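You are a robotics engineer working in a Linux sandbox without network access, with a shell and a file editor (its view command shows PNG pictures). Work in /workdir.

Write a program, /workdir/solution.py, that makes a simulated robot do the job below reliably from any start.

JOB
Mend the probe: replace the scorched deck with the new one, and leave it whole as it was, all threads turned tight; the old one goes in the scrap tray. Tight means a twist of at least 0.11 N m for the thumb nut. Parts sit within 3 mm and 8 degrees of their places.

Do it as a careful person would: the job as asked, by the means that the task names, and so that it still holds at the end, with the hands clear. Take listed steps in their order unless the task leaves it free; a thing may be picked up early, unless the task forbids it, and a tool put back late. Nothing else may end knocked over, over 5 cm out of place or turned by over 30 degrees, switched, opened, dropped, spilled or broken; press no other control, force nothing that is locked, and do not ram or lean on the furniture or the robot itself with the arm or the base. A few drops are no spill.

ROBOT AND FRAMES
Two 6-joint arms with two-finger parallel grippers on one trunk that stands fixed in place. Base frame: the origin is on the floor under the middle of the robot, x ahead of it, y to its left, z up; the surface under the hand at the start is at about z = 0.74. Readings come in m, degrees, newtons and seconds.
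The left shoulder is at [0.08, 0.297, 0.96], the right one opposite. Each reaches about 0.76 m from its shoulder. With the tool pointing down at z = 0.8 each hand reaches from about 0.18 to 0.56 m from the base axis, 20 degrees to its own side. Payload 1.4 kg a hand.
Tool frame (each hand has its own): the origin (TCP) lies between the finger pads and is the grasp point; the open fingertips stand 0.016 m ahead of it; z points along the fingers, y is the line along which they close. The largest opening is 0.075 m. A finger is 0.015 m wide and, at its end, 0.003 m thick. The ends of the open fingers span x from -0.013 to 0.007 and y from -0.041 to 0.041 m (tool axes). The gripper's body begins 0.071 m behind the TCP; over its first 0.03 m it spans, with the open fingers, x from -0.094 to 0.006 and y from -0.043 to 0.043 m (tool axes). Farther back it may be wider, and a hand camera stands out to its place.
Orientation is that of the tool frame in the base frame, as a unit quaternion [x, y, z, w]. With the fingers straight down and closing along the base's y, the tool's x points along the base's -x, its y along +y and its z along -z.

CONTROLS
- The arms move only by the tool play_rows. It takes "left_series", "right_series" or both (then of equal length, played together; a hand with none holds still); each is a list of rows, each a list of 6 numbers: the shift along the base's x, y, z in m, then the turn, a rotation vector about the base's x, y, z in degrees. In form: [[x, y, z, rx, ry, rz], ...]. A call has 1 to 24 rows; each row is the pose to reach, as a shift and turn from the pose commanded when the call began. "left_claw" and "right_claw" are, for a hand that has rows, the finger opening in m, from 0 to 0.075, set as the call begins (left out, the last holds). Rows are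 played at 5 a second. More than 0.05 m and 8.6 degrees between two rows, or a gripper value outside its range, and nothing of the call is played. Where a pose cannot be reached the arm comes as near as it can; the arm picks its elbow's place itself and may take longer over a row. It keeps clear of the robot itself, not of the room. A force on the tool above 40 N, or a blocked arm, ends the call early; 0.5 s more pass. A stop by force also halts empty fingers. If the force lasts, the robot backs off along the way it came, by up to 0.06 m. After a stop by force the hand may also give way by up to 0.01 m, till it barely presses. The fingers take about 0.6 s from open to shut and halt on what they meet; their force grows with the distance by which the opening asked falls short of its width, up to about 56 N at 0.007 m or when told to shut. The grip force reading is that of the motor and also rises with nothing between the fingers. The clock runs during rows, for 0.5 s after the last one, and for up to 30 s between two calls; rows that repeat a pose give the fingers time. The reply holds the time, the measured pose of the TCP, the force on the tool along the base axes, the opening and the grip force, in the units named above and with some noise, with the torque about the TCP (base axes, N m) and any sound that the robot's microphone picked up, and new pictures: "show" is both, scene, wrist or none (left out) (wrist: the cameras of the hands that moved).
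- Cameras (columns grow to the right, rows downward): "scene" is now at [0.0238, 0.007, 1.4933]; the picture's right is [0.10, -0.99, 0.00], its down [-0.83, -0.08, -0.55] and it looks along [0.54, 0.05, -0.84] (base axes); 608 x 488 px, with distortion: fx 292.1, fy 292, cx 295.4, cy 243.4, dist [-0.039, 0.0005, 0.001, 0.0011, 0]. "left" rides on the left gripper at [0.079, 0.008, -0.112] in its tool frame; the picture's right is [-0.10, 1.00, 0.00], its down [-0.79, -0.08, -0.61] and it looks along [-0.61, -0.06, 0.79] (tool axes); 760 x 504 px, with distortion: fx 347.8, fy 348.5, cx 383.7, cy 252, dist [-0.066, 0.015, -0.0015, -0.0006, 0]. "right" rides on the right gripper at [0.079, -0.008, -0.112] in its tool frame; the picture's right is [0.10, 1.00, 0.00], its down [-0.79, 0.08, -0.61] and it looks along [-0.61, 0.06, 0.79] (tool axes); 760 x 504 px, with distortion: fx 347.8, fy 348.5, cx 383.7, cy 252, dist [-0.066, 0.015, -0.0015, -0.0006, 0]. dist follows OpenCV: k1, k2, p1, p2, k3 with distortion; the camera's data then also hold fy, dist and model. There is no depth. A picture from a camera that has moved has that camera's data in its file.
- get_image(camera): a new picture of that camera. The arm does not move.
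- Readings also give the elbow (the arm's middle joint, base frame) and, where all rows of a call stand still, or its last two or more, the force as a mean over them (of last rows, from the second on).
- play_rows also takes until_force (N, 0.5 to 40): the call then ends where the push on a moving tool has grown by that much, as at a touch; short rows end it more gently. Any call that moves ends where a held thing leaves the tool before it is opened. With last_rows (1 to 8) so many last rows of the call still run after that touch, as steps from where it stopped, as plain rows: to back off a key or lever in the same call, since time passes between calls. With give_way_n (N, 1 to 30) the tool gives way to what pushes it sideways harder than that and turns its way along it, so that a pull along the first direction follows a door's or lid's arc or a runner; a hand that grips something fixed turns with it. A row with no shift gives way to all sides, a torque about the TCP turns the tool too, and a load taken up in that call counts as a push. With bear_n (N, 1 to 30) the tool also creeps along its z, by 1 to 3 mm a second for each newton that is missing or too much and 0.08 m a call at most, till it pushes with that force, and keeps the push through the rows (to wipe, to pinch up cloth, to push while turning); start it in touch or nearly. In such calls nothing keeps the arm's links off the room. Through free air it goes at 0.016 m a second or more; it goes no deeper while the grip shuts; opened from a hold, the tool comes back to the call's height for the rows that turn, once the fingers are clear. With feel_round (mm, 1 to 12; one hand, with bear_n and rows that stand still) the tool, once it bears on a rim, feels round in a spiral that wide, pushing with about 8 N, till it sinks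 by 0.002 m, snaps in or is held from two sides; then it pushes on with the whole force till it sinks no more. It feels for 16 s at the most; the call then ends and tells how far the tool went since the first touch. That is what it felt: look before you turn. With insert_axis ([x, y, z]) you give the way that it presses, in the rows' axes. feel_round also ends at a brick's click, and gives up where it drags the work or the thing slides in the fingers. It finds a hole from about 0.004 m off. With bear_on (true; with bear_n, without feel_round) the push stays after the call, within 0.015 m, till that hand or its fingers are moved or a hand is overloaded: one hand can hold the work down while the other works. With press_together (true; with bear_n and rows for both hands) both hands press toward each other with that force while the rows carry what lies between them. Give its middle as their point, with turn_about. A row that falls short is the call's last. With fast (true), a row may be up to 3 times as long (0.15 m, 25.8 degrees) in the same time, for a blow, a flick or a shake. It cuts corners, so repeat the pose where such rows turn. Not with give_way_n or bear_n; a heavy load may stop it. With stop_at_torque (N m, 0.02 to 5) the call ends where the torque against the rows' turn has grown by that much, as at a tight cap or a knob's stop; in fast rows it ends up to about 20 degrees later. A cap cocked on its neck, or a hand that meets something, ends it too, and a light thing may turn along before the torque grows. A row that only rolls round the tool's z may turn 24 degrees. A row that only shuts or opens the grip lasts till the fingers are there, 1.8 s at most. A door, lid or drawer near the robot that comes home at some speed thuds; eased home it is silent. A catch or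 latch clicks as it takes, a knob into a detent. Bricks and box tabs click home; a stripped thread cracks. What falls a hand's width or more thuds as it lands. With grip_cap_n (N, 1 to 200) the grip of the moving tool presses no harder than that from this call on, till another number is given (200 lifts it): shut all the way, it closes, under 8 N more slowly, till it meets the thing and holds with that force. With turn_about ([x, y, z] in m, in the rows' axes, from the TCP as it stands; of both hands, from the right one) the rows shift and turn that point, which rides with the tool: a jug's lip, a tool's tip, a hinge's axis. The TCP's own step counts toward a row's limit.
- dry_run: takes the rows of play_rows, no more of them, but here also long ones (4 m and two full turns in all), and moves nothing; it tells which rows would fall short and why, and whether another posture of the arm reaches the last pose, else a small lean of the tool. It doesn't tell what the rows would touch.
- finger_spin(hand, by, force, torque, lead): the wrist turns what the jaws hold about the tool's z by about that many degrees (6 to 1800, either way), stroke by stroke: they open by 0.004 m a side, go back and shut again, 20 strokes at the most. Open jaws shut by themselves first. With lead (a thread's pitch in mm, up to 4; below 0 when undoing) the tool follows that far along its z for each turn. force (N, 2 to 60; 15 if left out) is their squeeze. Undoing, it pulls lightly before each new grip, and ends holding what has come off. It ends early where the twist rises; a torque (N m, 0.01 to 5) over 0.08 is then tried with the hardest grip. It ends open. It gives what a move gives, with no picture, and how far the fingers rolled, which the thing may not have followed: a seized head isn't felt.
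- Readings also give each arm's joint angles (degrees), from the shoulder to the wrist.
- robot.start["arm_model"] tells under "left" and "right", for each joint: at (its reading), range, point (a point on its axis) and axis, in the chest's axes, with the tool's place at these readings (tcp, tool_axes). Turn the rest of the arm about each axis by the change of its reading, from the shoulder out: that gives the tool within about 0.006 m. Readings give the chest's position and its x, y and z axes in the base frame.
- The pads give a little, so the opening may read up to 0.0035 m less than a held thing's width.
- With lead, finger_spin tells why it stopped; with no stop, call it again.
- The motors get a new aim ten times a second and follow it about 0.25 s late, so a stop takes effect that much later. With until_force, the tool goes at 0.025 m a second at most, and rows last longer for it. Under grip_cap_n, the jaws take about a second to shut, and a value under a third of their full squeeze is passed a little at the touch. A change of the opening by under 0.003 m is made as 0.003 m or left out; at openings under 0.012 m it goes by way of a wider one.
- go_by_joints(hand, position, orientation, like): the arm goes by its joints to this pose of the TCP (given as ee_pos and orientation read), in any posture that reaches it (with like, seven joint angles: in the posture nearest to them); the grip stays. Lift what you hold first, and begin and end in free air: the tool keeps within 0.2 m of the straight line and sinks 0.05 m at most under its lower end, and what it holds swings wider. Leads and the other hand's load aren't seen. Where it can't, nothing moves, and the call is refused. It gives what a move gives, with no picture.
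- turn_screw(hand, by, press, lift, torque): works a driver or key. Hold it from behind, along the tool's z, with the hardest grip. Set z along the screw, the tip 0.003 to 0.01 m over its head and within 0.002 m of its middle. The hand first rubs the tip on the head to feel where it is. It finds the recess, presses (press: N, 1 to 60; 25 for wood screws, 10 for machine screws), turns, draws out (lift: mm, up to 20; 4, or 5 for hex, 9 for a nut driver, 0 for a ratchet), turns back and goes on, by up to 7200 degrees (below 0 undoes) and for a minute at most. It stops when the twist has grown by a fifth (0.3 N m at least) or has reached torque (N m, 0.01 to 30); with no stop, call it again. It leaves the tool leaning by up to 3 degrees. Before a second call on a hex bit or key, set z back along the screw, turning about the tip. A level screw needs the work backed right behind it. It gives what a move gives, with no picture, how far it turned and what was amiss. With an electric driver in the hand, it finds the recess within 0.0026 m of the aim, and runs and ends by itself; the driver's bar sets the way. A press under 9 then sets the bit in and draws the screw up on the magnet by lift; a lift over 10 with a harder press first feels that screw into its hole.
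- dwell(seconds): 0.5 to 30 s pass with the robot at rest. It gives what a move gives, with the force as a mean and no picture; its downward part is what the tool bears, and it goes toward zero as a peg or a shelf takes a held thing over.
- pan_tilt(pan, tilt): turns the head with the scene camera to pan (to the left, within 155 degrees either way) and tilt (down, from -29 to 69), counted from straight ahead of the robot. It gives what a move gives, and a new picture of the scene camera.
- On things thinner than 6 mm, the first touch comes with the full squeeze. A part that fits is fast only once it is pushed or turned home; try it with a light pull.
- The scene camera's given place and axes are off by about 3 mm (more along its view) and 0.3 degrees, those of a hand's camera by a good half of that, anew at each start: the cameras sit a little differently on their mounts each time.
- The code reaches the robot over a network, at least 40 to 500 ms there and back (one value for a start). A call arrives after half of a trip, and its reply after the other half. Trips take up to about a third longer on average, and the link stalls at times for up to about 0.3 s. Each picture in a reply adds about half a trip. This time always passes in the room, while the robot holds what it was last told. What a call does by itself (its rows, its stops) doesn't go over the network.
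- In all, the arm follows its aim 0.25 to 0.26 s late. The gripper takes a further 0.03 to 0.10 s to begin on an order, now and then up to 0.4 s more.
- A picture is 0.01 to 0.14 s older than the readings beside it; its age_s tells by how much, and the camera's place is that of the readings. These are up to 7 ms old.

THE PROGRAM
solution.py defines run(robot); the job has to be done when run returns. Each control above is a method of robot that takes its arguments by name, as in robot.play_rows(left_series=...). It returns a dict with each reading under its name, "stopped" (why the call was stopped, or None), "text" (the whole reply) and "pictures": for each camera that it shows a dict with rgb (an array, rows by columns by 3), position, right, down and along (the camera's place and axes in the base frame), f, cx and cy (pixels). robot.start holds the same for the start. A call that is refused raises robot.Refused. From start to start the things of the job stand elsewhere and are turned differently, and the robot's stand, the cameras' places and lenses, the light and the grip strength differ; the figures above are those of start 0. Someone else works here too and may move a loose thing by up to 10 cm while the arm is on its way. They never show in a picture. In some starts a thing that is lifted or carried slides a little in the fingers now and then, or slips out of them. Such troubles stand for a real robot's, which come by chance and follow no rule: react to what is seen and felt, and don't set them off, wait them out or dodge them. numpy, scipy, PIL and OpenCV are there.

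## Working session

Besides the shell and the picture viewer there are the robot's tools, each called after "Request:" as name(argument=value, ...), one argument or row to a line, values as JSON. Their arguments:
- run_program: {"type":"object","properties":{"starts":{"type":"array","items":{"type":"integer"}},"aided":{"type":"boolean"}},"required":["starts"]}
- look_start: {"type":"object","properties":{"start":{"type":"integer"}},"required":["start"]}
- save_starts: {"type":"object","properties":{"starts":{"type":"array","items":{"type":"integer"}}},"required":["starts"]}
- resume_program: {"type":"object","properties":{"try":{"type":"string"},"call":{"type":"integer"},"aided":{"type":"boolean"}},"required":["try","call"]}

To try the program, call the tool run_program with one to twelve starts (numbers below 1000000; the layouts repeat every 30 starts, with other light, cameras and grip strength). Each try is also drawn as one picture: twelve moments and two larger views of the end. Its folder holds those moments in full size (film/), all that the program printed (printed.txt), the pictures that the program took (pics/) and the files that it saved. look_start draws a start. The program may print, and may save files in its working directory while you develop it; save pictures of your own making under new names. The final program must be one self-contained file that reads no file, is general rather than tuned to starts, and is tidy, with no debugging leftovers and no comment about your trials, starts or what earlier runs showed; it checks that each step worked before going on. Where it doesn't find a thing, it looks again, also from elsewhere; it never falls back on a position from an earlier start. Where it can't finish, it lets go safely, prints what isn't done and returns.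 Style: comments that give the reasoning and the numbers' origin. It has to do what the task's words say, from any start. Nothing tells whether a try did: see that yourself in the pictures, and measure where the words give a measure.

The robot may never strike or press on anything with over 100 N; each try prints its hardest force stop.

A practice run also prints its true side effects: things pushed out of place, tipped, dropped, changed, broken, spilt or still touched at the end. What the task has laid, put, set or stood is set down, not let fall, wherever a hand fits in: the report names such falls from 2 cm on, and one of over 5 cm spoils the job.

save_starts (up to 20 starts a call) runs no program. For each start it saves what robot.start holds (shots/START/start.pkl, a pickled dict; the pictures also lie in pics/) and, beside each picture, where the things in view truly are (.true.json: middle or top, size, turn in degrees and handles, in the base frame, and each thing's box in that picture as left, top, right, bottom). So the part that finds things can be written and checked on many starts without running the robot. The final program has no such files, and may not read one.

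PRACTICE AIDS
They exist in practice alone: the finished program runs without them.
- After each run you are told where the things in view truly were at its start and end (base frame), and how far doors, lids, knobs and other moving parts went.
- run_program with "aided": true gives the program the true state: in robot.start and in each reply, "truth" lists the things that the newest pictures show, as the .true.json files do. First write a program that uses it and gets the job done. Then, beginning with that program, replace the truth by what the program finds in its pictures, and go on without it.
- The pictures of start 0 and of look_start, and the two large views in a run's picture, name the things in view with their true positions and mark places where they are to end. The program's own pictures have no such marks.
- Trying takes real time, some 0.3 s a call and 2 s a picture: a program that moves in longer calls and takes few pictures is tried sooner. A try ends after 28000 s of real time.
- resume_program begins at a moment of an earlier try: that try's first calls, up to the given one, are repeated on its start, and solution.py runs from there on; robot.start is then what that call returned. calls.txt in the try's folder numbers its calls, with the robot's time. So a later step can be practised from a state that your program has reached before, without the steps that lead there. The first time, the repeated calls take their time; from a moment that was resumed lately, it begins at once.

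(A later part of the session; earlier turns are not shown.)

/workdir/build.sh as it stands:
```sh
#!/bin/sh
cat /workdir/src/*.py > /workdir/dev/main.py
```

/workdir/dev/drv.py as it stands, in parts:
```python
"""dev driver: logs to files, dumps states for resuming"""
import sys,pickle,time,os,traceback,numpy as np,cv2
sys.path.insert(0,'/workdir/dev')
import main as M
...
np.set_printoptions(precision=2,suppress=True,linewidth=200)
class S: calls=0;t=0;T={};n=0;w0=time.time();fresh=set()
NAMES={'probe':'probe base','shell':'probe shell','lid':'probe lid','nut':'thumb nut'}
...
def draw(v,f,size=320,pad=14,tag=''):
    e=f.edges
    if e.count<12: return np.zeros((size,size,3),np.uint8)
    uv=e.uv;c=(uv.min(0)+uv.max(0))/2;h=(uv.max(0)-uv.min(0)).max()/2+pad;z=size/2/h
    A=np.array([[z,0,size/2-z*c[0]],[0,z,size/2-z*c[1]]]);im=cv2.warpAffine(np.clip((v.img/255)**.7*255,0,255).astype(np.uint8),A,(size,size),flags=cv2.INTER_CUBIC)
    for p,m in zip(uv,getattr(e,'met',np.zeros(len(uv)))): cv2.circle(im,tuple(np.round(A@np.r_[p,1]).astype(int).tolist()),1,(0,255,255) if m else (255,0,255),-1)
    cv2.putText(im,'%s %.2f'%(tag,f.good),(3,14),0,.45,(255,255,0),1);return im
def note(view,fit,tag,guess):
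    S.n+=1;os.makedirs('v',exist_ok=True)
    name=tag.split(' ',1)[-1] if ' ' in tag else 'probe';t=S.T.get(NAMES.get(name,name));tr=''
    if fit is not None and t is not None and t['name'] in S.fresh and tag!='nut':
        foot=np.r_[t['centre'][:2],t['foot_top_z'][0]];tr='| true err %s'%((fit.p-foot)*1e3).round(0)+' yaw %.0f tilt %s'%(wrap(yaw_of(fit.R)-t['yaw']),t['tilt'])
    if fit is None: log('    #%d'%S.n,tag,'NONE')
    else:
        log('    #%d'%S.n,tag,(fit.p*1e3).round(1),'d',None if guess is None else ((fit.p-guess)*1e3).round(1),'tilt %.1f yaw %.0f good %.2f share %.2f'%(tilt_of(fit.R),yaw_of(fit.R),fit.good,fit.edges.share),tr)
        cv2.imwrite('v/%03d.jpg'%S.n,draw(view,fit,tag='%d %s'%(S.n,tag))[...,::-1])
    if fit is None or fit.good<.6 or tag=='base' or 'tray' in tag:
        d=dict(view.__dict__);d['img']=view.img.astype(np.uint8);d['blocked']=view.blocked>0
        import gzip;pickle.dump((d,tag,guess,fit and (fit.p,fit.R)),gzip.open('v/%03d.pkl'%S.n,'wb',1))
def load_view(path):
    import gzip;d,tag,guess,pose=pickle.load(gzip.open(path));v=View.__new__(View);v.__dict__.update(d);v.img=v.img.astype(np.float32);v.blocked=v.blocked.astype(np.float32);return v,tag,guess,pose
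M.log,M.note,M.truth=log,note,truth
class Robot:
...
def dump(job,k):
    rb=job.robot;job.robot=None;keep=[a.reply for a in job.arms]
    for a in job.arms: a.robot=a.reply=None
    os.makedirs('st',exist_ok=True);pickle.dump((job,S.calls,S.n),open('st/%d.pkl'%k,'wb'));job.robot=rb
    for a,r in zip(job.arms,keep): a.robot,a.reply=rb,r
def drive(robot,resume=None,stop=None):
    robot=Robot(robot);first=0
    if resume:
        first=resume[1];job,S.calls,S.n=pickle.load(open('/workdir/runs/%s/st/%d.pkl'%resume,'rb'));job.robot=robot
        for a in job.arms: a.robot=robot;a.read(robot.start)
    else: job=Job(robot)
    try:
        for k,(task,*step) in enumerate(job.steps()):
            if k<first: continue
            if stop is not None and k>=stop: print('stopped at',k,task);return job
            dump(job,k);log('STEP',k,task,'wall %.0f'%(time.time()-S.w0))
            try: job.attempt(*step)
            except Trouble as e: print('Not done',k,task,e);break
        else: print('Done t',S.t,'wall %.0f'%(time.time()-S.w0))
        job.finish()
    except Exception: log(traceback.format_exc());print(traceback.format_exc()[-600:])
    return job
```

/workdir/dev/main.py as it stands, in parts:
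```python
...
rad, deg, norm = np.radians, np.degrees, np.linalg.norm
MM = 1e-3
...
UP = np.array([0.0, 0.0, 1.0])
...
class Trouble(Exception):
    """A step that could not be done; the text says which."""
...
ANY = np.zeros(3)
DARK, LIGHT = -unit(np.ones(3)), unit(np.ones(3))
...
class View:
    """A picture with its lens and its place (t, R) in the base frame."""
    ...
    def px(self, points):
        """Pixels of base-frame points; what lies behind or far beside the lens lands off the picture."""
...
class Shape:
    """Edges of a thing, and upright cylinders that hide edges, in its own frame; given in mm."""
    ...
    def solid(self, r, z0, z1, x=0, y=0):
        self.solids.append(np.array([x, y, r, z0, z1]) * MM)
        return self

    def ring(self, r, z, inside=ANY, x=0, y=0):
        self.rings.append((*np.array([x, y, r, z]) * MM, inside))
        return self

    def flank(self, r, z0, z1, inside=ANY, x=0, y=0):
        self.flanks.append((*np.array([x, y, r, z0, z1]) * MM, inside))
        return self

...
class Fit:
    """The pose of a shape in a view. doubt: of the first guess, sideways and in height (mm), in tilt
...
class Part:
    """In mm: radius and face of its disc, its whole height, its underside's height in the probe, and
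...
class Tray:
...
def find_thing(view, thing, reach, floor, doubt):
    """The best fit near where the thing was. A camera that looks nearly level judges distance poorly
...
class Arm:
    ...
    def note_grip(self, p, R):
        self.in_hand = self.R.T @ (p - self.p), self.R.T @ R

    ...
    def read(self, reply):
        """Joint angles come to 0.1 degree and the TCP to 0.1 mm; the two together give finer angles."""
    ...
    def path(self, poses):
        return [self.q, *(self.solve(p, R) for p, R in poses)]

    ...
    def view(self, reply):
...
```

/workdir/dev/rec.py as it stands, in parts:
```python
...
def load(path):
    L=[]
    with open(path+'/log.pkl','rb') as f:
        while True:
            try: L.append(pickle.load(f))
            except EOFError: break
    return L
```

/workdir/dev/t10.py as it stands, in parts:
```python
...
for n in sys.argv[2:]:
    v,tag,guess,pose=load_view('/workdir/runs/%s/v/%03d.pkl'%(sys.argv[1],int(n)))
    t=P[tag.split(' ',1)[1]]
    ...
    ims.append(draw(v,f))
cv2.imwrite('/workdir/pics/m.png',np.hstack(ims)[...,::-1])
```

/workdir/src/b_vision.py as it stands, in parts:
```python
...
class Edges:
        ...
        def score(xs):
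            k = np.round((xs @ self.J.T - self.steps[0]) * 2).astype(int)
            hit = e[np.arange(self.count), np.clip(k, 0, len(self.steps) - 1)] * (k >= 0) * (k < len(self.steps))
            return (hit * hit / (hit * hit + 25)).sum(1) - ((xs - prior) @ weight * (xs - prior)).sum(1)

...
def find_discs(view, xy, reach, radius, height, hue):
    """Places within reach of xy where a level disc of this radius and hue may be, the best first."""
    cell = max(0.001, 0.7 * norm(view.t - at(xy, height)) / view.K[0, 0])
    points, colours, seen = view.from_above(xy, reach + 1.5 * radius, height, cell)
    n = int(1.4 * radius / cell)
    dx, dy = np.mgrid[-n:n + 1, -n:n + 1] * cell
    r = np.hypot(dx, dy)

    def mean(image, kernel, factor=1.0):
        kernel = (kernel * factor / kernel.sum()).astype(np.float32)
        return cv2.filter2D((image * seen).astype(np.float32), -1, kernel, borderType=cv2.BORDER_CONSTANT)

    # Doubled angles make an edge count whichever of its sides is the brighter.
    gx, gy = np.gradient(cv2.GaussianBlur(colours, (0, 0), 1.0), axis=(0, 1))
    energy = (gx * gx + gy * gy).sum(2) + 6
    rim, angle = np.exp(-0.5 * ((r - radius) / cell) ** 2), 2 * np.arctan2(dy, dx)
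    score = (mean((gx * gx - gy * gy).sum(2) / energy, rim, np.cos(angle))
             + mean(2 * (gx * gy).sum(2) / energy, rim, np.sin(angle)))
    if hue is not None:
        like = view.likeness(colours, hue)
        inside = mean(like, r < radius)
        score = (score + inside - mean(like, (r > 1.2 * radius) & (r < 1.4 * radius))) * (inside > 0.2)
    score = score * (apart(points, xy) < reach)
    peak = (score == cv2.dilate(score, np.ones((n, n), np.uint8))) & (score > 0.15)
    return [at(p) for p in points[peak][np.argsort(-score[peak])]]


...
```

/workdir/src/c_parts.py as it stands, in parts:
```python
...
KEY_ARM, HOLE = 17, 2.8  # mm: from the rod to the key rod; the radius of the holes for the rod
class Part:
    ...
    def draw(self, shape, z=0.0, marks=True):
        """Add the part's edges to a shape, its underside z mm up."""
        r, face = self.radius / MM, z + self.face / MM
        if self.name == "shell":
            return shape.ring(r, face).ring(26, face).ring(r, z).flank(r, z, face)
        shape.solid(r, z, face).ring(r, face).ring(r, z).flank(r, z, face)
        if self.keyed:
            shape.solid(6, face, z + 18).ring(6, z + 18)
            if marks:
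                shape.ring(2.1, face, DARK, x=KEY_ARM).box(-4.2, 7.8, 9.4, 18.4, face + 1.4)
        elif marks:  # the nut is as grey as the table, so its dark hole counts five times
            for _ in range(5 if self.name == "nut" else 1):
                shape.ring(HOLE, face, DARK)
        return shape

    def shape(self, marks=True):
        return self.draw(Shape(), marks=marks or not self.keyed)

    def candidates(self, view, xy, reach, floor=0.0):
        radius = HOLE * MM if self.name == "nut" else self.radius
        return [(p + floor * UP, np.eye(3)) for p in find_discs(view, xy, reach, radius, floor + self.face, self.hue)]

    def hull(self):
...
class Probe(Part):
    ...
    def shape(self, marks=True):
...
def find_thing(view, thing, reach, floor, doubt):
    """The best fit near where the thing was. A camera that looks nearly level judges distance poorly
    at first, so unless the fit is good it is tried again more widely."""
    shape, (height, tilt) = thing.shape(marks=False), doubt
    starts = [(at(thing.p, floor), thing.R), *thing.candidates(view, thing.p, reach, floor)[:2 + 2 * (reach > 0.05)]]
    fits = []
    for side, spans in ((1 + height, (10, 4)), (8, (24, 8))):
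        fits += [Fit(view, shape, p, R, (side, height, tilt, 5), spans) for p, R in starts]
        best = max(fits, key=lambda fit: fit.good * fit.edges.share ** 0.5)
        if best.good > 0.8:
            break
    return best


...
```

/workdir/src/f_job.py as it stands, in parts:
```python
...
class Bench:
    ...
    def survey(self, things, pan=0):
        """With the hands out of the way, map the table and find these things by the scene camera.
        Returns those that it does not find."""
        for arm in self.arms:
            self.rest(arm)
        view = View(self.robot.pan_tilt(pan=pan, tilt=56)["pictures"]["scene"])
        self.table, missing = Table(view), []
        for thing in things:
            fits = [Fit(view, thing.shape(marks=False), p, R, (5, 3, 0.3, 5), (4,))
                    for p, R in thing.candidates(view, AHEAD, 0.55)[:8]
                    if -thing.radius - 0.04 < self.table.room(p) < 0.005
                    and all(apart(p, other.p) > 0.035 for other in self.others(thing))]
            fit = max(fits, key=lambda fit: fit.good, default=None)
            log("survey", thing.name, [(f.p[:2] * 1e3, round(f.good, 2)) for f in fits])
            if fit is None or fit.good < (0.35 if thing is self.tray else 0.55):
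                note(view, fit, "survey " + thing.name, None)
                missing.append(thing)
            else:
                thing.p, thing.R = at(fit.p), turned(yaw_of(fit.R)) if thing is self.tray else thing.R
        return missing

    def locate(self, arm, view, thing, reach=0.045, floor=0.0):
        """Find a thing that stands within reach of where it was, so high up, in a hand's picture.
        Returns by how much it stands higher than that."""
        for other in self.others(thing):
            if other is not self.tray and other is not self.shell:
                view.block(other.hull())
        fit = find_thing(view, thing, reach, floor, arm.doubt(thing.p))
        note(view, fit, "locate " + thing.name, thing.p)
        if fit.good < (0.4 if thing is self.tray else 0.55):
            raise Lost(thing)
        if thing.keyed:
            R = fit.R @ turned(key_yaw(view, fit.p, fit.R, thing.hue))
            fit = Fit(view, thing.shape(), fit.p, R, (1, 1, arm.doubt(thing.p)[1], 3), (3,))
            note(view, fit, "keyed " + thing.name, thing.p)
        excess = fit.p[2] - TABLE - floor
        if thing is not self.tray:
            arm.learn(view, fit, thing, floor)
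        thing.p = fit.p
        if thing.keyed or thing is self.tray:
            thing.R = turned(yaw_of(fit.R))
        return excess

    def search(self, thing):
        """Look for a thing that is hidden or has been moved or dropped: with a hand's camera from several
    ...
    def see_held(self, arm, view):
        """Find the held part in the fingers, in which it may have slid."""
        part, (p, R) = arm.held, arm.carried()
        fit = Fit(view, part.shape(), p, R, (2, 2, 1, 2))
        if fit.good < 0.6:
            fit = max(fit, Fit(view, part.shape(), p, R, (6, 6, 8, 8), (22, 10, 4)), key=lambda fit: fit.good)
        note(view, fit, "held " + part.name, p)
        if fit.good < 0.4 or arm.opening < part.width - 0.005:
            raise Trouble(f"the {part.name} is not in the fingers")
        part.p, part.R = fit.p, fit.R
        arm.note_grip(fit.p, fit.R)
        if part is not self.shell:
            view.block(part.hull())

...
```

```bash
cd /workdir; cat > dev/t13.py <<'EOF'
import sys;sys.path.insert(0,'/workdir/dev')
from drv import *
ims=[]
for a in sys.argv[1:]:
    run,n=a.split(':');v,tag,guess,pose=load_view('/workdir/runs/%s/v/%03d.pkl'%(run,int(n)))
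    im=v.img.copy();im[v.blocked>0]*=[1,.7,.7];c=v.px(guess).round().astype(int)
    im=cv2.warpAffine(im,np.array([[3.,0,210-3*c[0]],[0,3.,210-3*c[1]]]),(420,420),flags=cv2.INTER_CUBIC).clip(0,255).astype(np.uint8)
    cv2.putText(im,a+' '+tag,(3,20),0,.5,(255,255,0),1);ims.append(im)
while len(ims)%3: ims.append(0*ims[0])
cv2.imwrite('/workdir/pics/m.png',np.vstack([np.hstack(ims[i:i+3]) for i in range(0,len(ims),3)])[...,::-1])
EOF
python3 dev/t13.py 024_start0:56 024_start5:63 024_start16:46; grep -h "held nut\|locate nut" runs/024_start13/log.txt runs/022_start2/log.txt | cut -c1-170; sed -n '1,/STEP 6/p' runs/024_start16/log.txt | cut -c1-170 | head -30;  sed -n '/STEP 5/,/STEP 6/p' runs/024_start5/log.txt | cut -c1-170 | head -30
```

```text
[68 185]     #49 locate nut [335.4 203.2 858.8] d [-0.3  1.5  1.8] tilt 0.2 yaw -0 good 0.72 share 1.00 | true err [-1.  2.  2.] yaw -149 tilt 0
[69 186]     #50 locate nut [335.8 203.7 858.1] d [ 0.5  0.5 -0.7] tilt 0.1 yaw 0 good 0.83 share 1.00 | true err [-0.  3.  1.] yaw -149 tilt 0
[71 189]     #51 locate nut [336.2 203.  857.7] d [ 0.4 -0.7 -0.3] tilt 0.1 yaw -0 good 0.72 share 1.00 | true err [0. 2. 1.] yaw -149 tilt 0
[72 191]     #52 held nut [336.4 203.1 857.1] d [0.8 0.1 0.1] tilt 0.1 yaw -0 good 0.91 share 0.72 | true err [0. 1. 0.] yaw -149 tilt 0
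[73 193]     #53 held nut [336.4 201.1 863.2] d [ 0.4 -0.1 -0.6] tilt 0.2 yaw 0 good 0.84 share 0.71 | true err [-1.  0.  0.] yaw -150 tilt 0
[74 194]     #55 held nut [335.3 203.2 870.4] d [-0. -0.  0.] tilt 0.3 yaw 0 good 0.85 share 0.71 | true err [0. 1. 0.] yaw -149 tilt 0
[76 198]     #57 held nut [273.4 112.1 760.8] d [-0.5  0.4  1. ] tilt 0.3 yaw -21 good 0.85 share 0.71 | true err [0. 0. 1.] yaw -149 tilt 0
[79 203]     #58 locate nut [271.5 114.3 740.9] d [ 0.1  1.5 -0.4] tilt 0.0 yaw -22 good 0.78 share 1.00 | true err [-1.  0.  1.] yaw -150 tilt 0
[338 672]     #258 locate nut [272.9 113.2 739.8] d [ 1.4 -1.1 -1.1] tilt 0.1 yaw -0 good 0.82 share 1.00 | true err [ 1. -1. -0.] yaw -128 tilt 0
[339 674]     #259 locate nut [272.9 113.3 740.1] d [-0.   0.1  0.3] tilt 0.1 yaw 0 good 0.73 share 1.00 | true err [ 1. -1.  0.] yaw -128 tilt 0
[343 680]     #260 locate nut [272.6 113.3 740.5] d [-0.3  0.   0.3] tilt 0.2 yaw -22 good 0.78 share 1.00 | true err [ 1. -1.  0.] yaw -150 tilt 0
[344 682]     #261 held nut [272.7 113.6 740.7] d [0.2 0.1 0.1] tilt 0.1 yaw -22 good 0.85 share 0.73 | true err [ 1. -0.  1.] yaw -150 tilt 0
[346 686]     #262 held nut [336.7 203.2 882.7] d [ 0.2 -0.1 -0.4] tilt 0.4 yaw 0 good 0.85 share 0.73 | true err [ 2.  0. -0.] yaw -150 tilt 0
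[348 689]     #264 held nut [336.6 203.7 867.2] d [ 0.1 -0.  -0.2] tilt 0.4 yaw 0 good 0.84 share 0.72 | true err [ 2.  1. -1.] yaw -150 tilt 0
[350 692]     #266 held nut [337.3 204.2 865.8] d [ 0.1 -0.1 -0.1] tilt 0.3 yaw 0 good 0.84 share 0.72 | true err [ 1.  1. -0.] yaw -150 tilt 0
[354 697]     #268 locate nut [336.3 203.7 859. ] d [-2.2  0.2  2.6] tilt 0.2 yaw 0 good 0.79 share 1.00 | true err [-1.  2.  2.] yaw -150 tilt 0
[67 195]     #50 locate nut [364.1 214.  858.1] d [-1.3  2.1  1.1] tilt 0.1 yaw 0 good 0.81 share 1.00 | true err [-3. -2.  1.] yaw -9 tilt 0
[68 196]     #51 locate nut [364.9 213.6 858.1] d [ 0.8 -0.4 -0. ] tilt 0.1 yaw -0 good 0.84 share 1.00 | true err [-2. -2.  1.] yaw -9 tilt 0
[70 199]     #52 locate nut [364.7 212.8 857.4] d [-0.2 -0.8 -0.7] tilt 0.0 yaw 0 good 0.89 share 1.00 | true err [-2. -3.  0.] yaw -9 tilt 0
[71 202]     #53 held nut [365.1 213.  856.9] d [ 0.6  0.2 -0.7] tilt 0.1 yaw -0 good 0.87 share 0.73 | true err [-2. -3. -0.] yaw -9 tilt 0
[72 203]     #54 held nut [364.4 212.5 863.3] d [ 0.2 -0.1 -0.3] tilt 0.2 yaw 0 good 0.85 share 0.72 | true err [-3. -4.  0.] yaw -9 tilt 0
[73 205]     #56 held nut [363.2 212.7 870.8] d [ 0.1 -0.  -0.2] tilt 0.1 yaw 0 good 0.77 share 0.72 | true err [-2. -3. -0.] yaw -9 tilt 0
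[75 209]     #58 held nut [363.6 108.5 761. ] d [-0.2  0.2  0.5] tilt 0.4 yaw -16 good 0.73 share 0.73 | true err [-2. -5.  1.] yaw -9 tilt 0
[78 214]     #59 locate nut [364. 110. 741.] d [-0.4 -0.6  0.3] tilt 0.2 yaw -0 good 0.74 share 1.00 | true err [-2. -5.  1.] yaw 7 tilt 0
[310 656]     #248 locate nut [364.9 110.3 740.3] d [ 0.9  0.3 -0.7] tilt 0.1 yaw -15 good 0.70 share 1.00 | true err [-1. -5.  0.] yaw -8 tilt 0
[311 658]     #249 locate nut [364.2 110.6 741.2] d [-0.7  0.3  0.9] tilt 0.2 yaw -15 good 0.81 share 1.00 | true err [-2. -4.  1.] yaw -8 tilt 0
[313 661]     #250 locate nut [363.7 110.6 741.8] d [-0.5  0.1  0.6] tilt 0.2 yaw -15 good 0.78 share 1.00 | true err [-2. -4.  2.] yaw -8 tilt 0
[314 663]     #251 held nut [362.9 109.  742.1] d [-0.5 -1.  -0. ] tilt 0.3 yaw -16 good 0.89 share 0.72 | true err [-2. -5.  2.] yaw -9 tilt 0
[316 667]     #252 held nut [367.2 212.1 882.8] d [ 0.2 -0.2 -0.3] tilt 0.1 yaw 1 good 0.74 share 0.72 | true err [-2. -3.  1.] yaw -9 tilt 0
[318 670]     #254 held nut [365.8 212.3 865.8] d [-0.1  0.   0.1] tilt 0.1 yaw 1 good 0.86 share 0.72 | true err [-1. -3. -0.] yaw -9 tilt 1
[322 676]     #256 locate nut [364.5 212.6 858.7] d [-1.2  0.3  1.9] tilt 0.1 yaw -0 good 0.83 share 1.00 | true err [-3. -3.  2.] yaw -10 tilt 0
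[0 0] STEP 0 find the probe, the new deck and the tray wall 0
[5 9] survey probe [(array([454.81, -71.26]), np.float64(0.89)), (array([ 407.14, -226.33]), np.float64(0.34)), (array([ 393.17, -286.04]), np.float64(0.34)), (array([ 37
[5 9] survey scrap tray [(array([ 451.28, -291.75]), np.float64(0.68))]
[5 9] survey new deck [(array([ 276.19, -263.16]), np.float64(0.8))]
[5 9] STEP 1 choose a place to work wall 6
[5 9] SPOT right [ 290. -115.  740.] cost 0.9
[5 9] STEP 2 bring the probe near wall 7
[5 9] PICK probe right 0 0 [454.81 -71.26 740.  ] cost 0.6
[6 14]     #1 locate probe [454.5 -71.2 738.7] d [-0.3  0.  -1.3] tilt 1.7 yaw 0 good 0.90 share 0.94 | true err [-6. -0. -1.] yaw 155 tilt 0
[7 16]     #2 locate probe [463.  -72.2 740.4] d [0.2 1.  0.2] tilt 0.3 yaw 0 good 0.91 share 0.89 | true err [ 3. -1.  0.] yaw 155 tilt 0
[8 17] TROUBLE [ 0.46 -0.07  0.88] is out of the right arm's reach
[10 20] PICK probe right 0 15 [464.1  -73.41 740.15] cost 0.8
[11 22]     #3 locate probe [466.2 -70.7 741.2] d [2.1 2.7 1.1] tilt 0.8 yaw -0 good 0.93 share 1.00 | true err [6. 0. 1.] yaw 155 tilt 0
[12 23]     #4 locate probe [464.7 -72.7 739.6] d [-1.1  0.5 -1.1] tilt 0.3 yaw -0 good 0.93 share 1.00 | true err [ 5. -2. -0.] yaw 155 tilt 0
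[17 31]     #5 locate probe [464.9 -72.7 740.1] d [0.1 0.3 0.4] tilt 0.1 yaw -0 good 0.91 share 0.91 | true err [ 5. -2.  0.] yaw 155 tilt 0
[18 33]    shut probe [ 0.49  0.05 -0.67] 0.0227
[18 33]     #6 held probe [464.8 -72.3 740.6] d [-0.1 -0.   0.1] tilt 0.1 yaw 0 good 0.91 share 0.91 | true err [ 5. -1.  1.] yaw 156 tilt 0
[18 33] CARRY [ 290. -115.  740.] 29.302938550745473 [0.   0.   0.01]
[19 35]     #7 held probe [457.5 -76.5 749.1] d [-0. -0.  0.] tilt 1.4 yaw 0 good 0.91 share 0.91 | true err [ 4. -2.  2.] yaw 156 tilt 2
[20 38]     #8 held probe [ 286.1 -116.5  747.1] d [5.5 2.4 0.2] tilt 1.5 yaw -0 good 0.88 share 0.91 | true err [6. 0. 2.] yaw 156 tilt 1
[21 39]    down [-4.64 -2.66  0.84] [-4.6 -2.4  4.3]
[23 42]     #9 locate probe [ 282.4 -119.1  741. ] d [-1.4 -0.4  0.1] tilt 0.2 yaw -0 good 0.97 share 1.00 | true err [ 4. -0.  1.] yaw 156 tilt 0
[23 42] STEP 3 measure the arm's errors wall 49
[24 46]     #10 locate probe [ 280.2 -120.1  740.5] d [-1.5 -0.3  0.2] tilt 0.2 yaw 0 good 0.92 share 0.99 | true err [ 2. -1.  1.] yaw 156 tilt 0
[25 49]     #11 locate probe [ 280.8 -121.9  739.7] d [ 1.1 -1.1 -0.4] tilt 0.1 yaw 0 good 0.86 share 0.98 | true err [ 3. -3. -0.] yaw 156 tilt 0
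[26 53]     #12 locate probe [ 281.  -122.6  739.5] d [-0.1 -0.6 -0.3] tilt 0.3 yaw -0 good 0.92 share 0.98 | true err [ 3. -4. -0.] yaw 156 tilt 0
[27 56]     #13 locate probe [ 279.9 -123.4  738.7] d [-1.  -0.5 -0.8] tilt 0.4 yaw 0 good 0.85 share 0.98 | true err [ 2. -4. -1.] yaw 156 tilt 0
[27 56] CALIBRATED [ 0.27 -0.42  0.35 -0.71  1.67 -2.03 -0.03 -0.09 -0.27]
[27 56] STEP 4 look over the table wall 59
[29 61] STEP 5 lay the new deck ready wall 62
[23 49] STEP 5 lay the new deck ready wall 52
[23 49] PICK new deck left 0 37 [678.93 251.27 740.  ] cost 1.9
[24 54]     #12 locate new deck [690.1 250.2 740.6] d [11.2 -1.1  0.6] tilt 0.2 yaw -0 good 0.95 share 1.00 | true err [11.  0.  1.] yaw 4 tilt 0
[24 54]     #13 keyed new deck [690.1 250.2 740.6] d [11.2 -1.1  0.6] tilt 0.2 yaw 85 good 0.95 share 1.00 | true err [11.  0.  1.] yaw 89 tilt 0
[24 54] PICK new deck left 0 37 [689.9  250.21 740.24] cost 2.2
[26 58]     #14 locate new deck [695.7 249.1 745.9] d [ 5.8 -1.2  5.7] tilt 1.0 yaw -0 good 0.96 share 1.00 | true err [17. -1.  6.] yaw 4 tilt 0
[26 58]     #15 keyed new deck [695.7 249.  746. ] d [ 5.8 -1.2  5.7] tilt 1.0 yaw 85 good 0.91 share 1.00 | true err [17. -1.  6.] yaw 89 tilt 0
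[26 58]    SURPRISE 32 [-5.72  1.12 -5.95 -0.23 16.73]
[27 59]     #16 locate new deck [690.5 249.5 740.9] d [-5.2  0.5 -5. ] tilt 0.2 yaw 85 good 0.95 share 1.00 | true err [11. -0.  1.] yaw 89 tilt 0
[27 59]     #17 keyed new deck [690.4 249.5 740.9] d [-5.2  0.5 -5. ] tilt 0.1 yaw 85 good 0.88 share 1.00 | true err [11. -0.  1.] yaw 89 tilt 0
[29 62]     #18 locate new deck [690.3 249.5 740. ] d [ 0.   0.  -0.5] tilt 0.0 yaw 85 good 0.00 share 0.00 | true err [11. -0.  0.] yaw 89 tilt 0
[29 62] TROUBLE the new deck is not where it was
[32 68]     #19 locate new deck [690.8 249.3 738.8] d [ 0.6 -0.2 -1.7] tilt 0.2 yaw -0 good 0.95 share 1.00 | true err [12. -1. -1.] yaw 4 tilt 0
[32 68]     #20 keyed new deck [690.9 249.3 738.7] d [ 0.7 -0.2 -1.8] tilt 0.3 yaw 86 good 0.92 share 1.00 | true err [12. -1. -1.] yaw 90 tilt 0
[32 68] PICK new deck left 0 37 [690.96 249.33 738.75] cost 2.3
[33 72]     #21 locate new deck [690.6 251.8 740.4] d [-0.4  2.5  1.7] tilt 0.2 yaw 86 good 0.96 share 1.00 | true err [12.  2.  0.] yaw 90 tilt 0
[33 72]     #22 keyed new deck [690.5 251.8 740.5] d [-0.4  2.5  1.7] tilt 0.1 yaw 85 good 0.94 share 1.00 | true err [12.  2.  0.] yaw 89 tilt 0
[34 74]     #23 locate new deck [690.  253.  739.8] d [-0.5  1.5 -0.5] tilt 0.1 yaw 86 good 0.96 share 1.00 | true err [11.  3. -0.] yaw 90 tilt 0
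[34 74]     #24 keyed new deck [690.  253.  739.8] d [-0.6  1.5 -0.5] tilt 0.1 yaw 86 good 0.91 share 1.00 | true err [11.  3. -0.] yaw 90 tilt 0
[36 76]     #25 locate new deck [690.  252.4 740.5] d [ 0.1 -0.4  0.6] tilt 0.3 yaw 86 good 0.90 share 0.24 | true err [11.  2.  0.] yaw 90 tilt 0
[36 76]     #26 keyed new deck [690.  252.4 740.5] d [ 0.1 -0.4  0.6] tilt 0.4 yaw 85 good 0.92 share 0.25 | true err [11.  2.  0.] yaw 89 tilt 0
[37 78]    shut new deck [0.41 0.62 0.65] 0.0491
[37 78]     #27 held new deck [690.7 251.6 740.6] d [-0.2  0.2  0.4] tilt 0.2 yaw 86 good 0.81 share 0.79 | true err [12.  2.  1.] yaw 90 tilt 0
[37 78] PARK new deck left 0 [335. 155. 740.] cost 0.9
[39 86]     #28 held new deck [332.1 157.2 759. ] d [-0.  0. -0.] tilt 0.4 yaw 62 good 0.82 share 0.78 | true err [10.  1. -2.] yaw 89 tilt 0
[40 87]    down [ 0.73  0.33 -2.18] [-1.5  0.7  4.7]
[41 88]    down [ 7.99 -4.33 -2.71] [-3.6  2.3 10.1]
[43 91]     #29 locate new deck [344.1 151.1 738.4] d [0.3 0.8 0.8] tilt 0.3 yaw -0 good 0.95 share 1.00 | true err [11.  2. -2.] yaw 27 tilt 0
[43 91]     #30 keyed new deck [344.1 151.1 738.4] d [0.3 0.8 0.8] tilt 0.3 yaw 62 good 0.89 share 1.00 | true err [11.  2. -2.] yaw 89 tilt 0
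[43 91] STEP 6 take off the nut wall 88
```

View /workdir/pics/m.png

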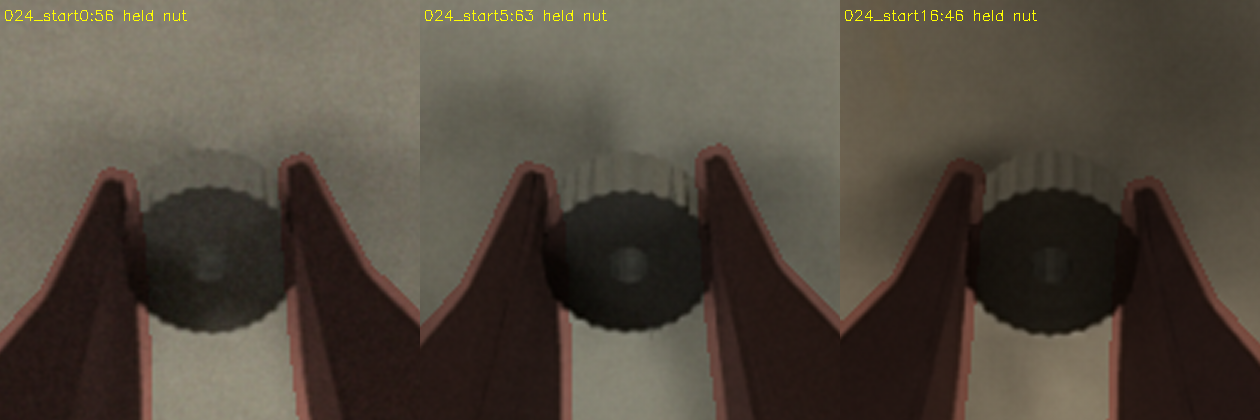

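```bash
cd /workdir; cat > dev/t14.py <<'EOF'
import sys;sys.path.insert(0,'/workdir/dev')
from drv import *
import glob,gzip
for p in sorted(glob.glob('/workdir/runs/02*/v/*.pkl')):
    d,tag,guess,pose=pickle.load(gzip.open(p))
    if 'nut' in tag: print(p[14:],tag,guess)
EOF
python3 dev/t14.py; ls runs/024_start13/pics | head -8; ls runs/024_start13/pics | wc -l; du -sh runs; df -h /workdir | tail -1
```

```text
021_start2/v/059.pkl locate nut [0.36 0.11 0.74]
021_start2/v/060.pkl locate nut [0.36 0.11 0.74]
024_start0/v/056.pkl held nut [0.27 0.31 0.76]
024_start0/v/057.pkl held nut [0.27 0.31 0.76]
024_start0/v/058.pkl held nut [0.27 0.3  0.76]
024_start0/v/059.pkl held nut [0.27 0.3  0.76]
024_start0/v/060.pkl held nut [0.27 0.31 0.76]
024_start0/v/061.pkl held nut [0.27 0.3  0.76]
024_start16/v/046.pkl held nut [ 0.26 -0.01  0.76]
024_start16/v/047.pkl held nut [ 0.26 -0.01  0.76]
024_start16/v/048.pkl held nut [ 0.26 -0.01  0.76]
024_start16/v/049.pkl held nut [ 0.26 -0.01  0.76]
024_start16/v/050.pkl held nut [ 0.26 -0.01  0.76]
024_start16/v/051.pkl held nut [ 0.26 -0.01  0.76]
024_start5/v/063.pkl held nut [0.3  0.39 0.76]
024_start5/v/064.pkl held nut [0.3  0.39 0.76]
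024_start5/v/065.pkl held nut [0.3  0.39 0.76]
024_start5/v/066.pkl held nut [0.3  0.39 0.76]
024_start5/v/067.pkl held nut [0.3  0.39 0.76]
024_start5/v/068.pkl held nut [0.3  0.39 0.76]
000_left.json
000_left.png
000_right.json
000_right.png
000_scene.json
000_scene.png
006_scene.json
006_scene.png
398
2.1G	runs
/dev/vda        252G  3.7G   78G   5% /
```

```bash
cd /workdir; python3 - <<'EOF'
s=open('dev/drv.py').read()
a=s.index("    if fit is None or fit.good<.6");b=s.index("M.log,M.note")
s=s[:a]+'''    d=dict(view.__dict__);d['img']=(S.calls,view.img[::40,::40].astype(np.uint8));d['blocked']=view.blocked>0
    d['meta']=dict(good=fit and fit.good,stack=[p.name for p in S.job.stack] if S.job else None,true=t if tr else None)
    pickle.dump((d,tag,guess,fit and (fit.p,fit.R)),gzip.open('v/%03d.pkl'%S.n,'wb',1))
def load_view(path):
    d,tag,guess,pose=pickle.load(gzip.open(path));v=View.__new__(View);v.__dict__.update(d)
    if isinstance(v.img,tuple):
        c,small=v.img;ims=[cv2.imread(p)[...,::-1] for k in (c,c-S.base) for p in glob.glob(os.path.dirname(path)+'/../pics/%03d_*.png'%k)]
        v.img=next(im for im in ims if im[::40,::40].shape==small.shape and (im[::40,::40]==small).all())
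    v.img=v.img.astype(np.float32);v.blocked=v.blocked.astype(np.float32);return v,tag,guess,pose
'''+s[b:]
s=s.replace("import sys,pickle,time,os,","import sys,pickle,time,os,gzip,glob,").replace("class S: calls=0;","class S: job=None;base=0;calls=0;").replace("    try:\n        for k,(task","    S.job=job\n    try:\n        for k,(task")
open('dev/drv.py','w').write(s)
EOF
cat > dev/t14.py <<'EOF'
import sys;sys.path.insert(0,'/workdir/dev')
from drv import *
def nut(nf,nh,pol,nl=1):
    s=Shape().solid(11.7,0,14)
    for _ in range(nl): s.ring(11.7,0).flank(11.7,0,14)
    for _ in range(nf): s.ring(11.7,14)
    for _ in range(nh): s.ring(2.8,14,pol)
    return s
L=['021_start2/v/059','021_start2/v/060','024_start0/v/056','024_start0/v/058','024_start5/v/063','024_start5/v/065','024_start16/v/046','024_start16/v/048']
rows=[]
for a in [(1,5,DARK),(1,1,ANY),(2,2,ANY),(1,3,ANY),(2,4,ANY)]:
    out=[];ims=[]
    for l in L:
        v,tag,guess,pose=load_view('/workdir/runs/%s.pkl'%l)
        if 'held' in tag: f=Fit(v,nut(*a),guess,np.eye(3),(2,2,1,2))
        else:
            t=Part("nut", None, 11.7, 14, 14, 117, 1.5, 30);t.p=guess;t.shape=lambda marks=True:nut(*a);f=find_thing(v,t,.03,0,(2.5,1))
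        out.append('%.2f(%.1f)'%(f.good,norm(f.p-guess)*1e3));ims.append(draw(v,f,200))
    print(a[:2],a[2].any(),out);rows.append(np.hstack([ims[i] for i in (0,1,2,4,6,7)]))
cv2.imwrite('/workdir/pics/m.png',np.vstack(rows[:3])[...,::-1])
EOF
python3 dev/t14.py
```

```text
(1, 5) True ['0.76(1.9)', '0.75(2.8)', '0.28(0.3)', '0.31(0.1)', '0.29(0.3)', '0.29(0.3)', '0.27(0.0)', '0.27(0.6)']
(1, 1) False ['0.67(1.5)', '0.56(2.7)', '0.66(0.4)', '0.71(0.2)', '0.72(0.3)', '0.70(0.4)', '0.63(0.0)', '0.61(0.6)']
(2, 2) False ['0.73(1.5)', '0.61(2.9)', '0.76(0.4)', '0.78(0.3)', '0.83(0.4)', '0.81(0.5)', '0.72(0.0)', '0.72(0.6)']
(1, 3) False ['0.72(1.6)', '0.68(2.6)', '0.65(0.5)', '0.69(0.3)', '0.78(0.3)', '0.78(0.4)', '0.61(0.0)', '0.60(0.6)']
(2, 4) False ['0.76(1.6)', '0.68(2.8)', '0.73(0.5)', '0.75(0.3)', '0.85(0.4)', '0.85(0.5)', '0.69(0.0)', '0.69(0.7)']
```

View /workdir/pics/m.png

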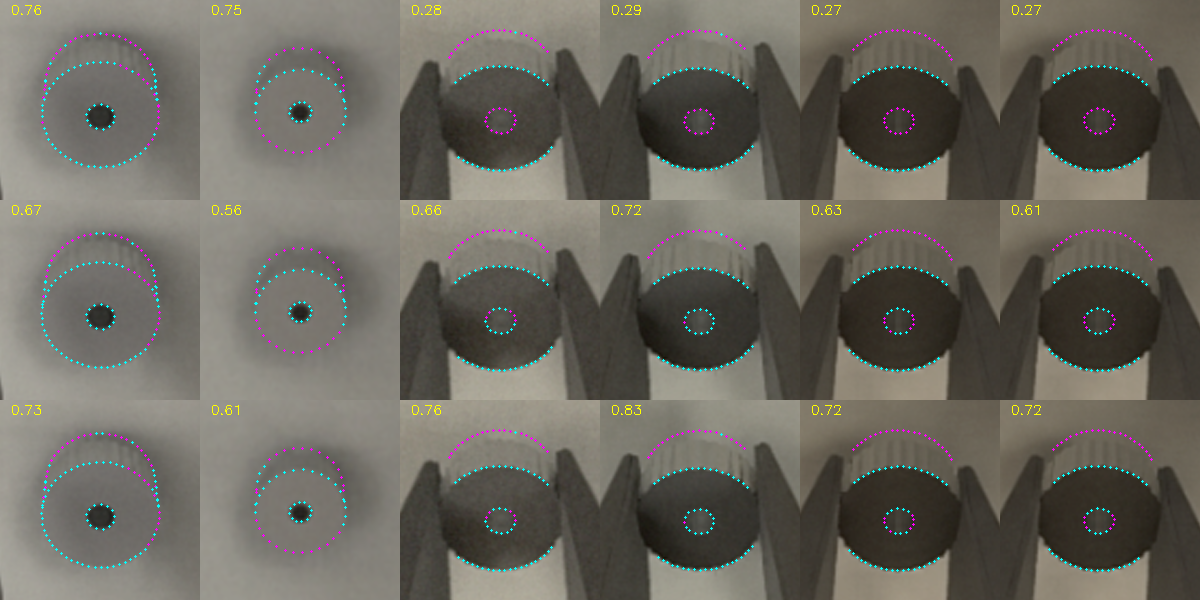

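```bash
cd /workdir; cat > dev/sub.py <<'EOF'
def sub(f,a,b):
    f='/workdir/'+f;s=open(f).read();assert s.count(a)==1,(f,a,s.count(a));open(f,'w').write(s.replace(a,b))
EOF
PYTHONPATH=dev python3 - <<'EOF'
from sub import sub
sub('src/c_parts.py',"""        elif marks:  # the nut is as grey as the table, so its dark hole counts five times
            for _ in range(5 if self.name == "nut" else 1):
                shape.ring(HOLE, face, DARK)
""","""        elif self.name == "nut":  # it mirrors its surroundings: at times only its hole shows, or its face
            shape.ring(r, face).ring(HOLE, face).ring(HOLE, face).ring(HOLE, face).ring(HOLE, face)
        elif marks:
            shape.ring(HOLE, face, DARK)
""")
sub('src/c_parts.py',"""        radius = HOLE * MM if self.name == "nut" else self.radius
        return [(p + floor * UP, np.eye(3)) for p in find_discs(view, xy, reach, radius, floor + self.face, self.hue)]
""","""        return [(p + floor * UP, np.eye(3)) for radius in [self.radius] + [HOLE * MM] * (self.name == "nut")
                for p in find_discs(view, xy, reach, radius, floor + self.face, self.hue)]
""")
sub('src/c_parts.py',"floor)[:2 + 2 * (reach > 0.05)]]","floor)]")
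sub('src/f_job.py',"AHEAD, 0.55)[:8]","AHEAD, 0.55)")
sub('src/b_vision.py',"points[peak][np.argsort(-score[peak])]]","points[peak][np.argsort(-score[peak])[:int(2 + 15 * reach)]]]")
sub('src/b_vision.py','may be, the best first."""','may be: the best few."""')
sub('src/f_job.py',"""            if other is not self.tray and other is not self.shell:
""","""            if other not in (self.tray, self.shell) and (other.p - view.t) @ view.R[:, 2] > 0.05:
""")
sub('src/f_job.py',"""        if fit.good < 0.4 or arm.opening < part.width - 0.005:
            raise Trouble(f"the {part.name} is not in the fingers")
        part.p, part.R = fit.p, fit.R
        arm.note_grip(fit.p, fit.R)
""","""        if arm.opening < part.width - 0.005:
            raise Trouble(f"the {part.name} is not in the fingers")
        part.p, part.R = (fit.p, fit.R) if fit.good > 0.45 else (p, R)
        arm.note_grip(part.p, part.R)
""")
EOF
./build.sh
cat > dev/sm.py <<'EOF'
import sys,re,glob,collections,numpy as np
for d in sorted(sum([glob.glob('/workdir/runs/%s*'%a) for a in sys.argv[1:]],[])):
    print('==',d[14:]);low=collections.defaultdict(list);tw=[]
    for l in open(d+'/log.txt'):
        m=re.search(r'#(\d+) (.*?) \[.*? d \[(.*?)\] tilt ([\d.]+).*good ([\d.]+) share ([\d.]+)',l)
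        if m:
            dd=np.array(m.group(3).split(),float);tag=m.group(2);g=float(m.group(5))
            if g<.6: low[tag].append('%s:%.2f'%(m.group(1),g))
            if tag.startswith('held') and (np.abs(dd).max()>2.5 or float(m.group(4))>3.5) or tag.startswith('locate') and np.abs(dd).max()>12: print('  ',l[:150].rstrip())
        if re.search('TROUBLE|!!|SURPR|REFUSED|Traceback|Error',l): print('  ',l[:170].rstrip())
        if ' twist ' in l: tw.append(l.split()[4])
    print('   low',dict(low));print('   twist',len(tw),tw[-6:])
EOF
python3 dev/sm.py 022 024_start13
```

```text
== 022_start13
   [6 13]     #1 locate probe [485.6 174.7 738. ] d [-14.9  -1.4  -2. ] tilt 0.6 yaw -0 good 0.92 share 1.00 | true err [-1. -1. -2.] yaw 64 tilt 0
   [13 25]     #7 held probe [354.5 194.  750. ] d [ 22.8 -10.8   2.7] tilt 10.5 yaw 0 good 0.60 share 0.86 | true err [ 7. -6.  9.] yaw 69 tilt 13
   [188 419]     #166 locate new deck [357.7 286.4 739. ] d [ 58.  -18.8  -1.3] tilt 0.1 yaw -0 good 0.96 share 1.00 | true err [ 2.  2. -1.] yaw 160 til
   [197 443] TROUBLE something lies where the new deck was to go
   [201 454] TROUBLE something lies where the new deck was to go
   [205 465] TROUBLE something lies where the new deck was to go
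   [209 476] TROUBLE something lies where the new deck was to go
   [213 487] TROUBLE something lies where the new deck was to go
   [215 491]    !! ['heard: thud', 'stopped in row 5 (left hand): the held thing left the tool; the commanded pose is now the measured one'] stopped in row 5 (left hand): th
   [220 499]     #180 locate new deck [341.3 334.3 744.6] d [  95.5 -123.3    4.6] tilt 0.4 yaw -0 good 0.85 share 1.00 | true err [1. 3. 5.] yaw 45 tilt
   low {'probe': ['76:0.56'], 'held shell': ['79:0.58'], 'locate scrap tray': ['161:0.44', '163:0.41'], 'keyed new deck': ['173:0.59'], 'held new deck': ['174:0.57']}
   twist 0 []
== 022_start2
   [172 408]     #160 locate scrap tray [692.3  27.2 733.1] d [-15.9 -36.1  -6.9] tilt 3.1 yaw 136 good 0.46 share 0.88 | true err [ -5. -35.  -7.] yaw 8
   [173 410]     #162 locate scrap tray [700.1  15.2 735.2] d [  7.9 -12.1   2.1] tilt 0.7 yaw 137 good 0.48 share 0.62 | true err [  3. -47.  -5.] yaw 8
   [178 422]     #165 locate new deck [421.7 292.2 741.4] d [ 52.4 -29.2   1.6] tilt 0.1 yaw 0 good 0.42 share 0.59 | true err [-9.  4.  1.] yaw -5 tilt
   [178 422] TROUBLE the new deck is not where it was
   [181 428]     #166 locate new deck [429.8 285.1 738.2] d [ 60.4 -36.3  -1.5] tilt 0.2 yaw 0 good 0.97 share 1.00 | true err [-1. -3. -2.] yaw -5 tilt
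   [359 789] TROUBLE the other hand does not see the probe
   [383 844] TROUBLE the other hand does not see the probe
   [409 901]     #318 held probe [334.8 219.1 745.8] d [-2.6 -3.9  0. ] tilt 1.7 yaw -0 good 0.85 share 0.89 | true err [-2. -5.  1.] yaw -152 tilt 2
   low {'held shell': ['73:0.58'], 'probe': ['75:0.56'], 'locate scrap tray': ['160:0.46', '162:0.48'], 'locate new deck': ['165:0.42'], 'base': ['287:0.46', '288:0.41', '302:0.40', '314:0.45', '316:0.55']}
   twist 2 ['0.225', '0.265']
== 024_start13
   [6 13]     #1 locate probe [486.5 174.2 738.1] d [-14.   -1.8  -1.9] tilt 0.6 yaw -0 good 0.91 share 1.00 | true err [-0. -2. -2.] yaw 64 tilt 0
   [13 25]     #7 held probe [334.7 202.2 747.7] d [ 2.8 -0.8  0.1] tilt 0.5 yaw -0 good 0.89 share 0.89 | true err [-0.  0.  1.] yaw 64 tilt 1
   [426 861]     #303 held probe [329.2 205.2 746.1] d [-3.7  2.  -0.8] tilt 0.4 yaw -0 good 0.82 share 0.90 | true err [1. 1. 0.] yaw 62 tilt 0
   low {'probe': ['74:0.55'], 'held shell': ['77:0.59'], 'locate scrap tray': ['159:0.48', '161:0.46']}
   twist 24 ['0.050', '0.105', '0.160', '0.190', '0.180', '0.240']
```

```bash
cd /workdir; grep -h "tray\|SCRAP" runs/022_start2/log.txt runs/022_start13/log.txt runs/024_start13/log.txt | cut -c1-170; python3 - <<'EOF'
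import sys;sys.path.insert(0,'/workdir/dev')
from drv import *
ims=[]
for run,n in (('022_start2',160),('022_start2',162),('024_start13',159),('024_start13',161)):
    v,tag,guess,pose=load_view('/workdir/runs/%s/v/%03d.pkl'%(run,n))
    im=v.img.copy();im[v.blocked>0]*=[.7,.7,1];im=im.astype(np.uint8)
    f=Fit(v,Tray().shape(),*pose,(1,1,.1,.1),(3,))
    for p,m in zip(f.edges.uv,f.edges.met): cv2.circle(im,tuple(np.round(p).astype(int).tolist()),1,(0,255,255) if m else (255,0,255),-1)
    ims.append(im[:400,60:700])
cv2.imwrite('/workdir/pics/m.png',np.vstack([np.hstack(ims[i:i+2]) for i in range(0,len(ims),2)])[...,::-1])
EOF
```

```text
[0 0] STEP 0 find the probe, the new deck and the tray wall 0
[5 9] survey scrap tray [(array([708.21,  63.38]), np.float64(0.56))]
[159 374] STEP 13 put the scorched deck in the tray wall 492
[170 400] SCRAP left [array([-0.01,  0.01,  0.  ]), -20] [691.36  60.92 744.  ]
[172 408]     #160 locate scrap tray [692.3  27.2 733.1] d [-15.9 -36.1  -6.9] tilt 3.1 yaw 136 good 0.46 share 0.88 | true err [ -5. -35.  -7.] yaw 88 tilt 0
[172 408] SCRAP left [array([0.03, 0.  , 0.  ]), -20] [673.67  45.39 744.  ]
[173 410]     #162 locate scrap tray [700.1  15.2 735.2] d [  7.9 -12.1   2.1] tilt 0.7 yaw 137 good 0.48 share 0.62 | true err [  3. -47.  -5.] yaw 89 tilt 0
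[0 0] STEP 0 find the probe, the new deck and the tray wall 0
[5 9] survey scrap tray [(array([ 562.15, -140.09]), np.float64(0.61))]
[166 367] STEP 13 put the scorched deck in the tray wall 466
[179 397] SCRAP right [array([0., 0., 0.]), -20] [ 562.15 -140.09  744.  ]
[181 403]     #161 locate scrap tray [ 560.4 -141.2  740.4] d [-1.7 -1.1  0.4] tilt 3.4 yaw 91 good 0.44 share 0.77 | true err [10. -1.  0.] yaw -179 tilt 0
[181 403] SCRAP right [array([0., 0., 0.]), -20] [ 560.44 -141.24  744.  ]
[182 405]     #163 locate scrap tray [ 560.1 -141.1  740.5] d [-0.3  0.1  0.1] tilt 1.5 yaw 91 good 0.41 share 0.74 | true err [10. -1.  0.] yaw -179 tilt 0
[0 0] STEP 0 find the probe, the new deck and the tray wall 0
[5 9] survey scrap tray [(array([ 561.7 , -140.22]), np.float64(0.62))]
[162 356] STEP 13 put the scorched deck in the tray wall 408
[176 391] SCRAP right [array([0., 0., 0.]), -20] [ 561.7  -140.22  744.  ]
[179 401]     #159 locate scrap tray [ 560.8 -145.   739.7] d [-0.9 -4.8 -0.3] tilt 4.9 yaw 93 good 0.48 share 0.76 | true err [11. -5. -0.] yaw -177 tilt 0
[179 401] SCRAP right [array([0., 0., 0.]), 0] [ 560.83 -145.01  744.  ]
[180 403]     #161 locate scrap tray [ 562.1 -144.7  739.1] d [ 1.3  0.3 -0.7] tilt 4.5 yaw 93 good 0.46 share 0.78 | true err [12. -5. -1.] yaw -177 tilt 0
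```

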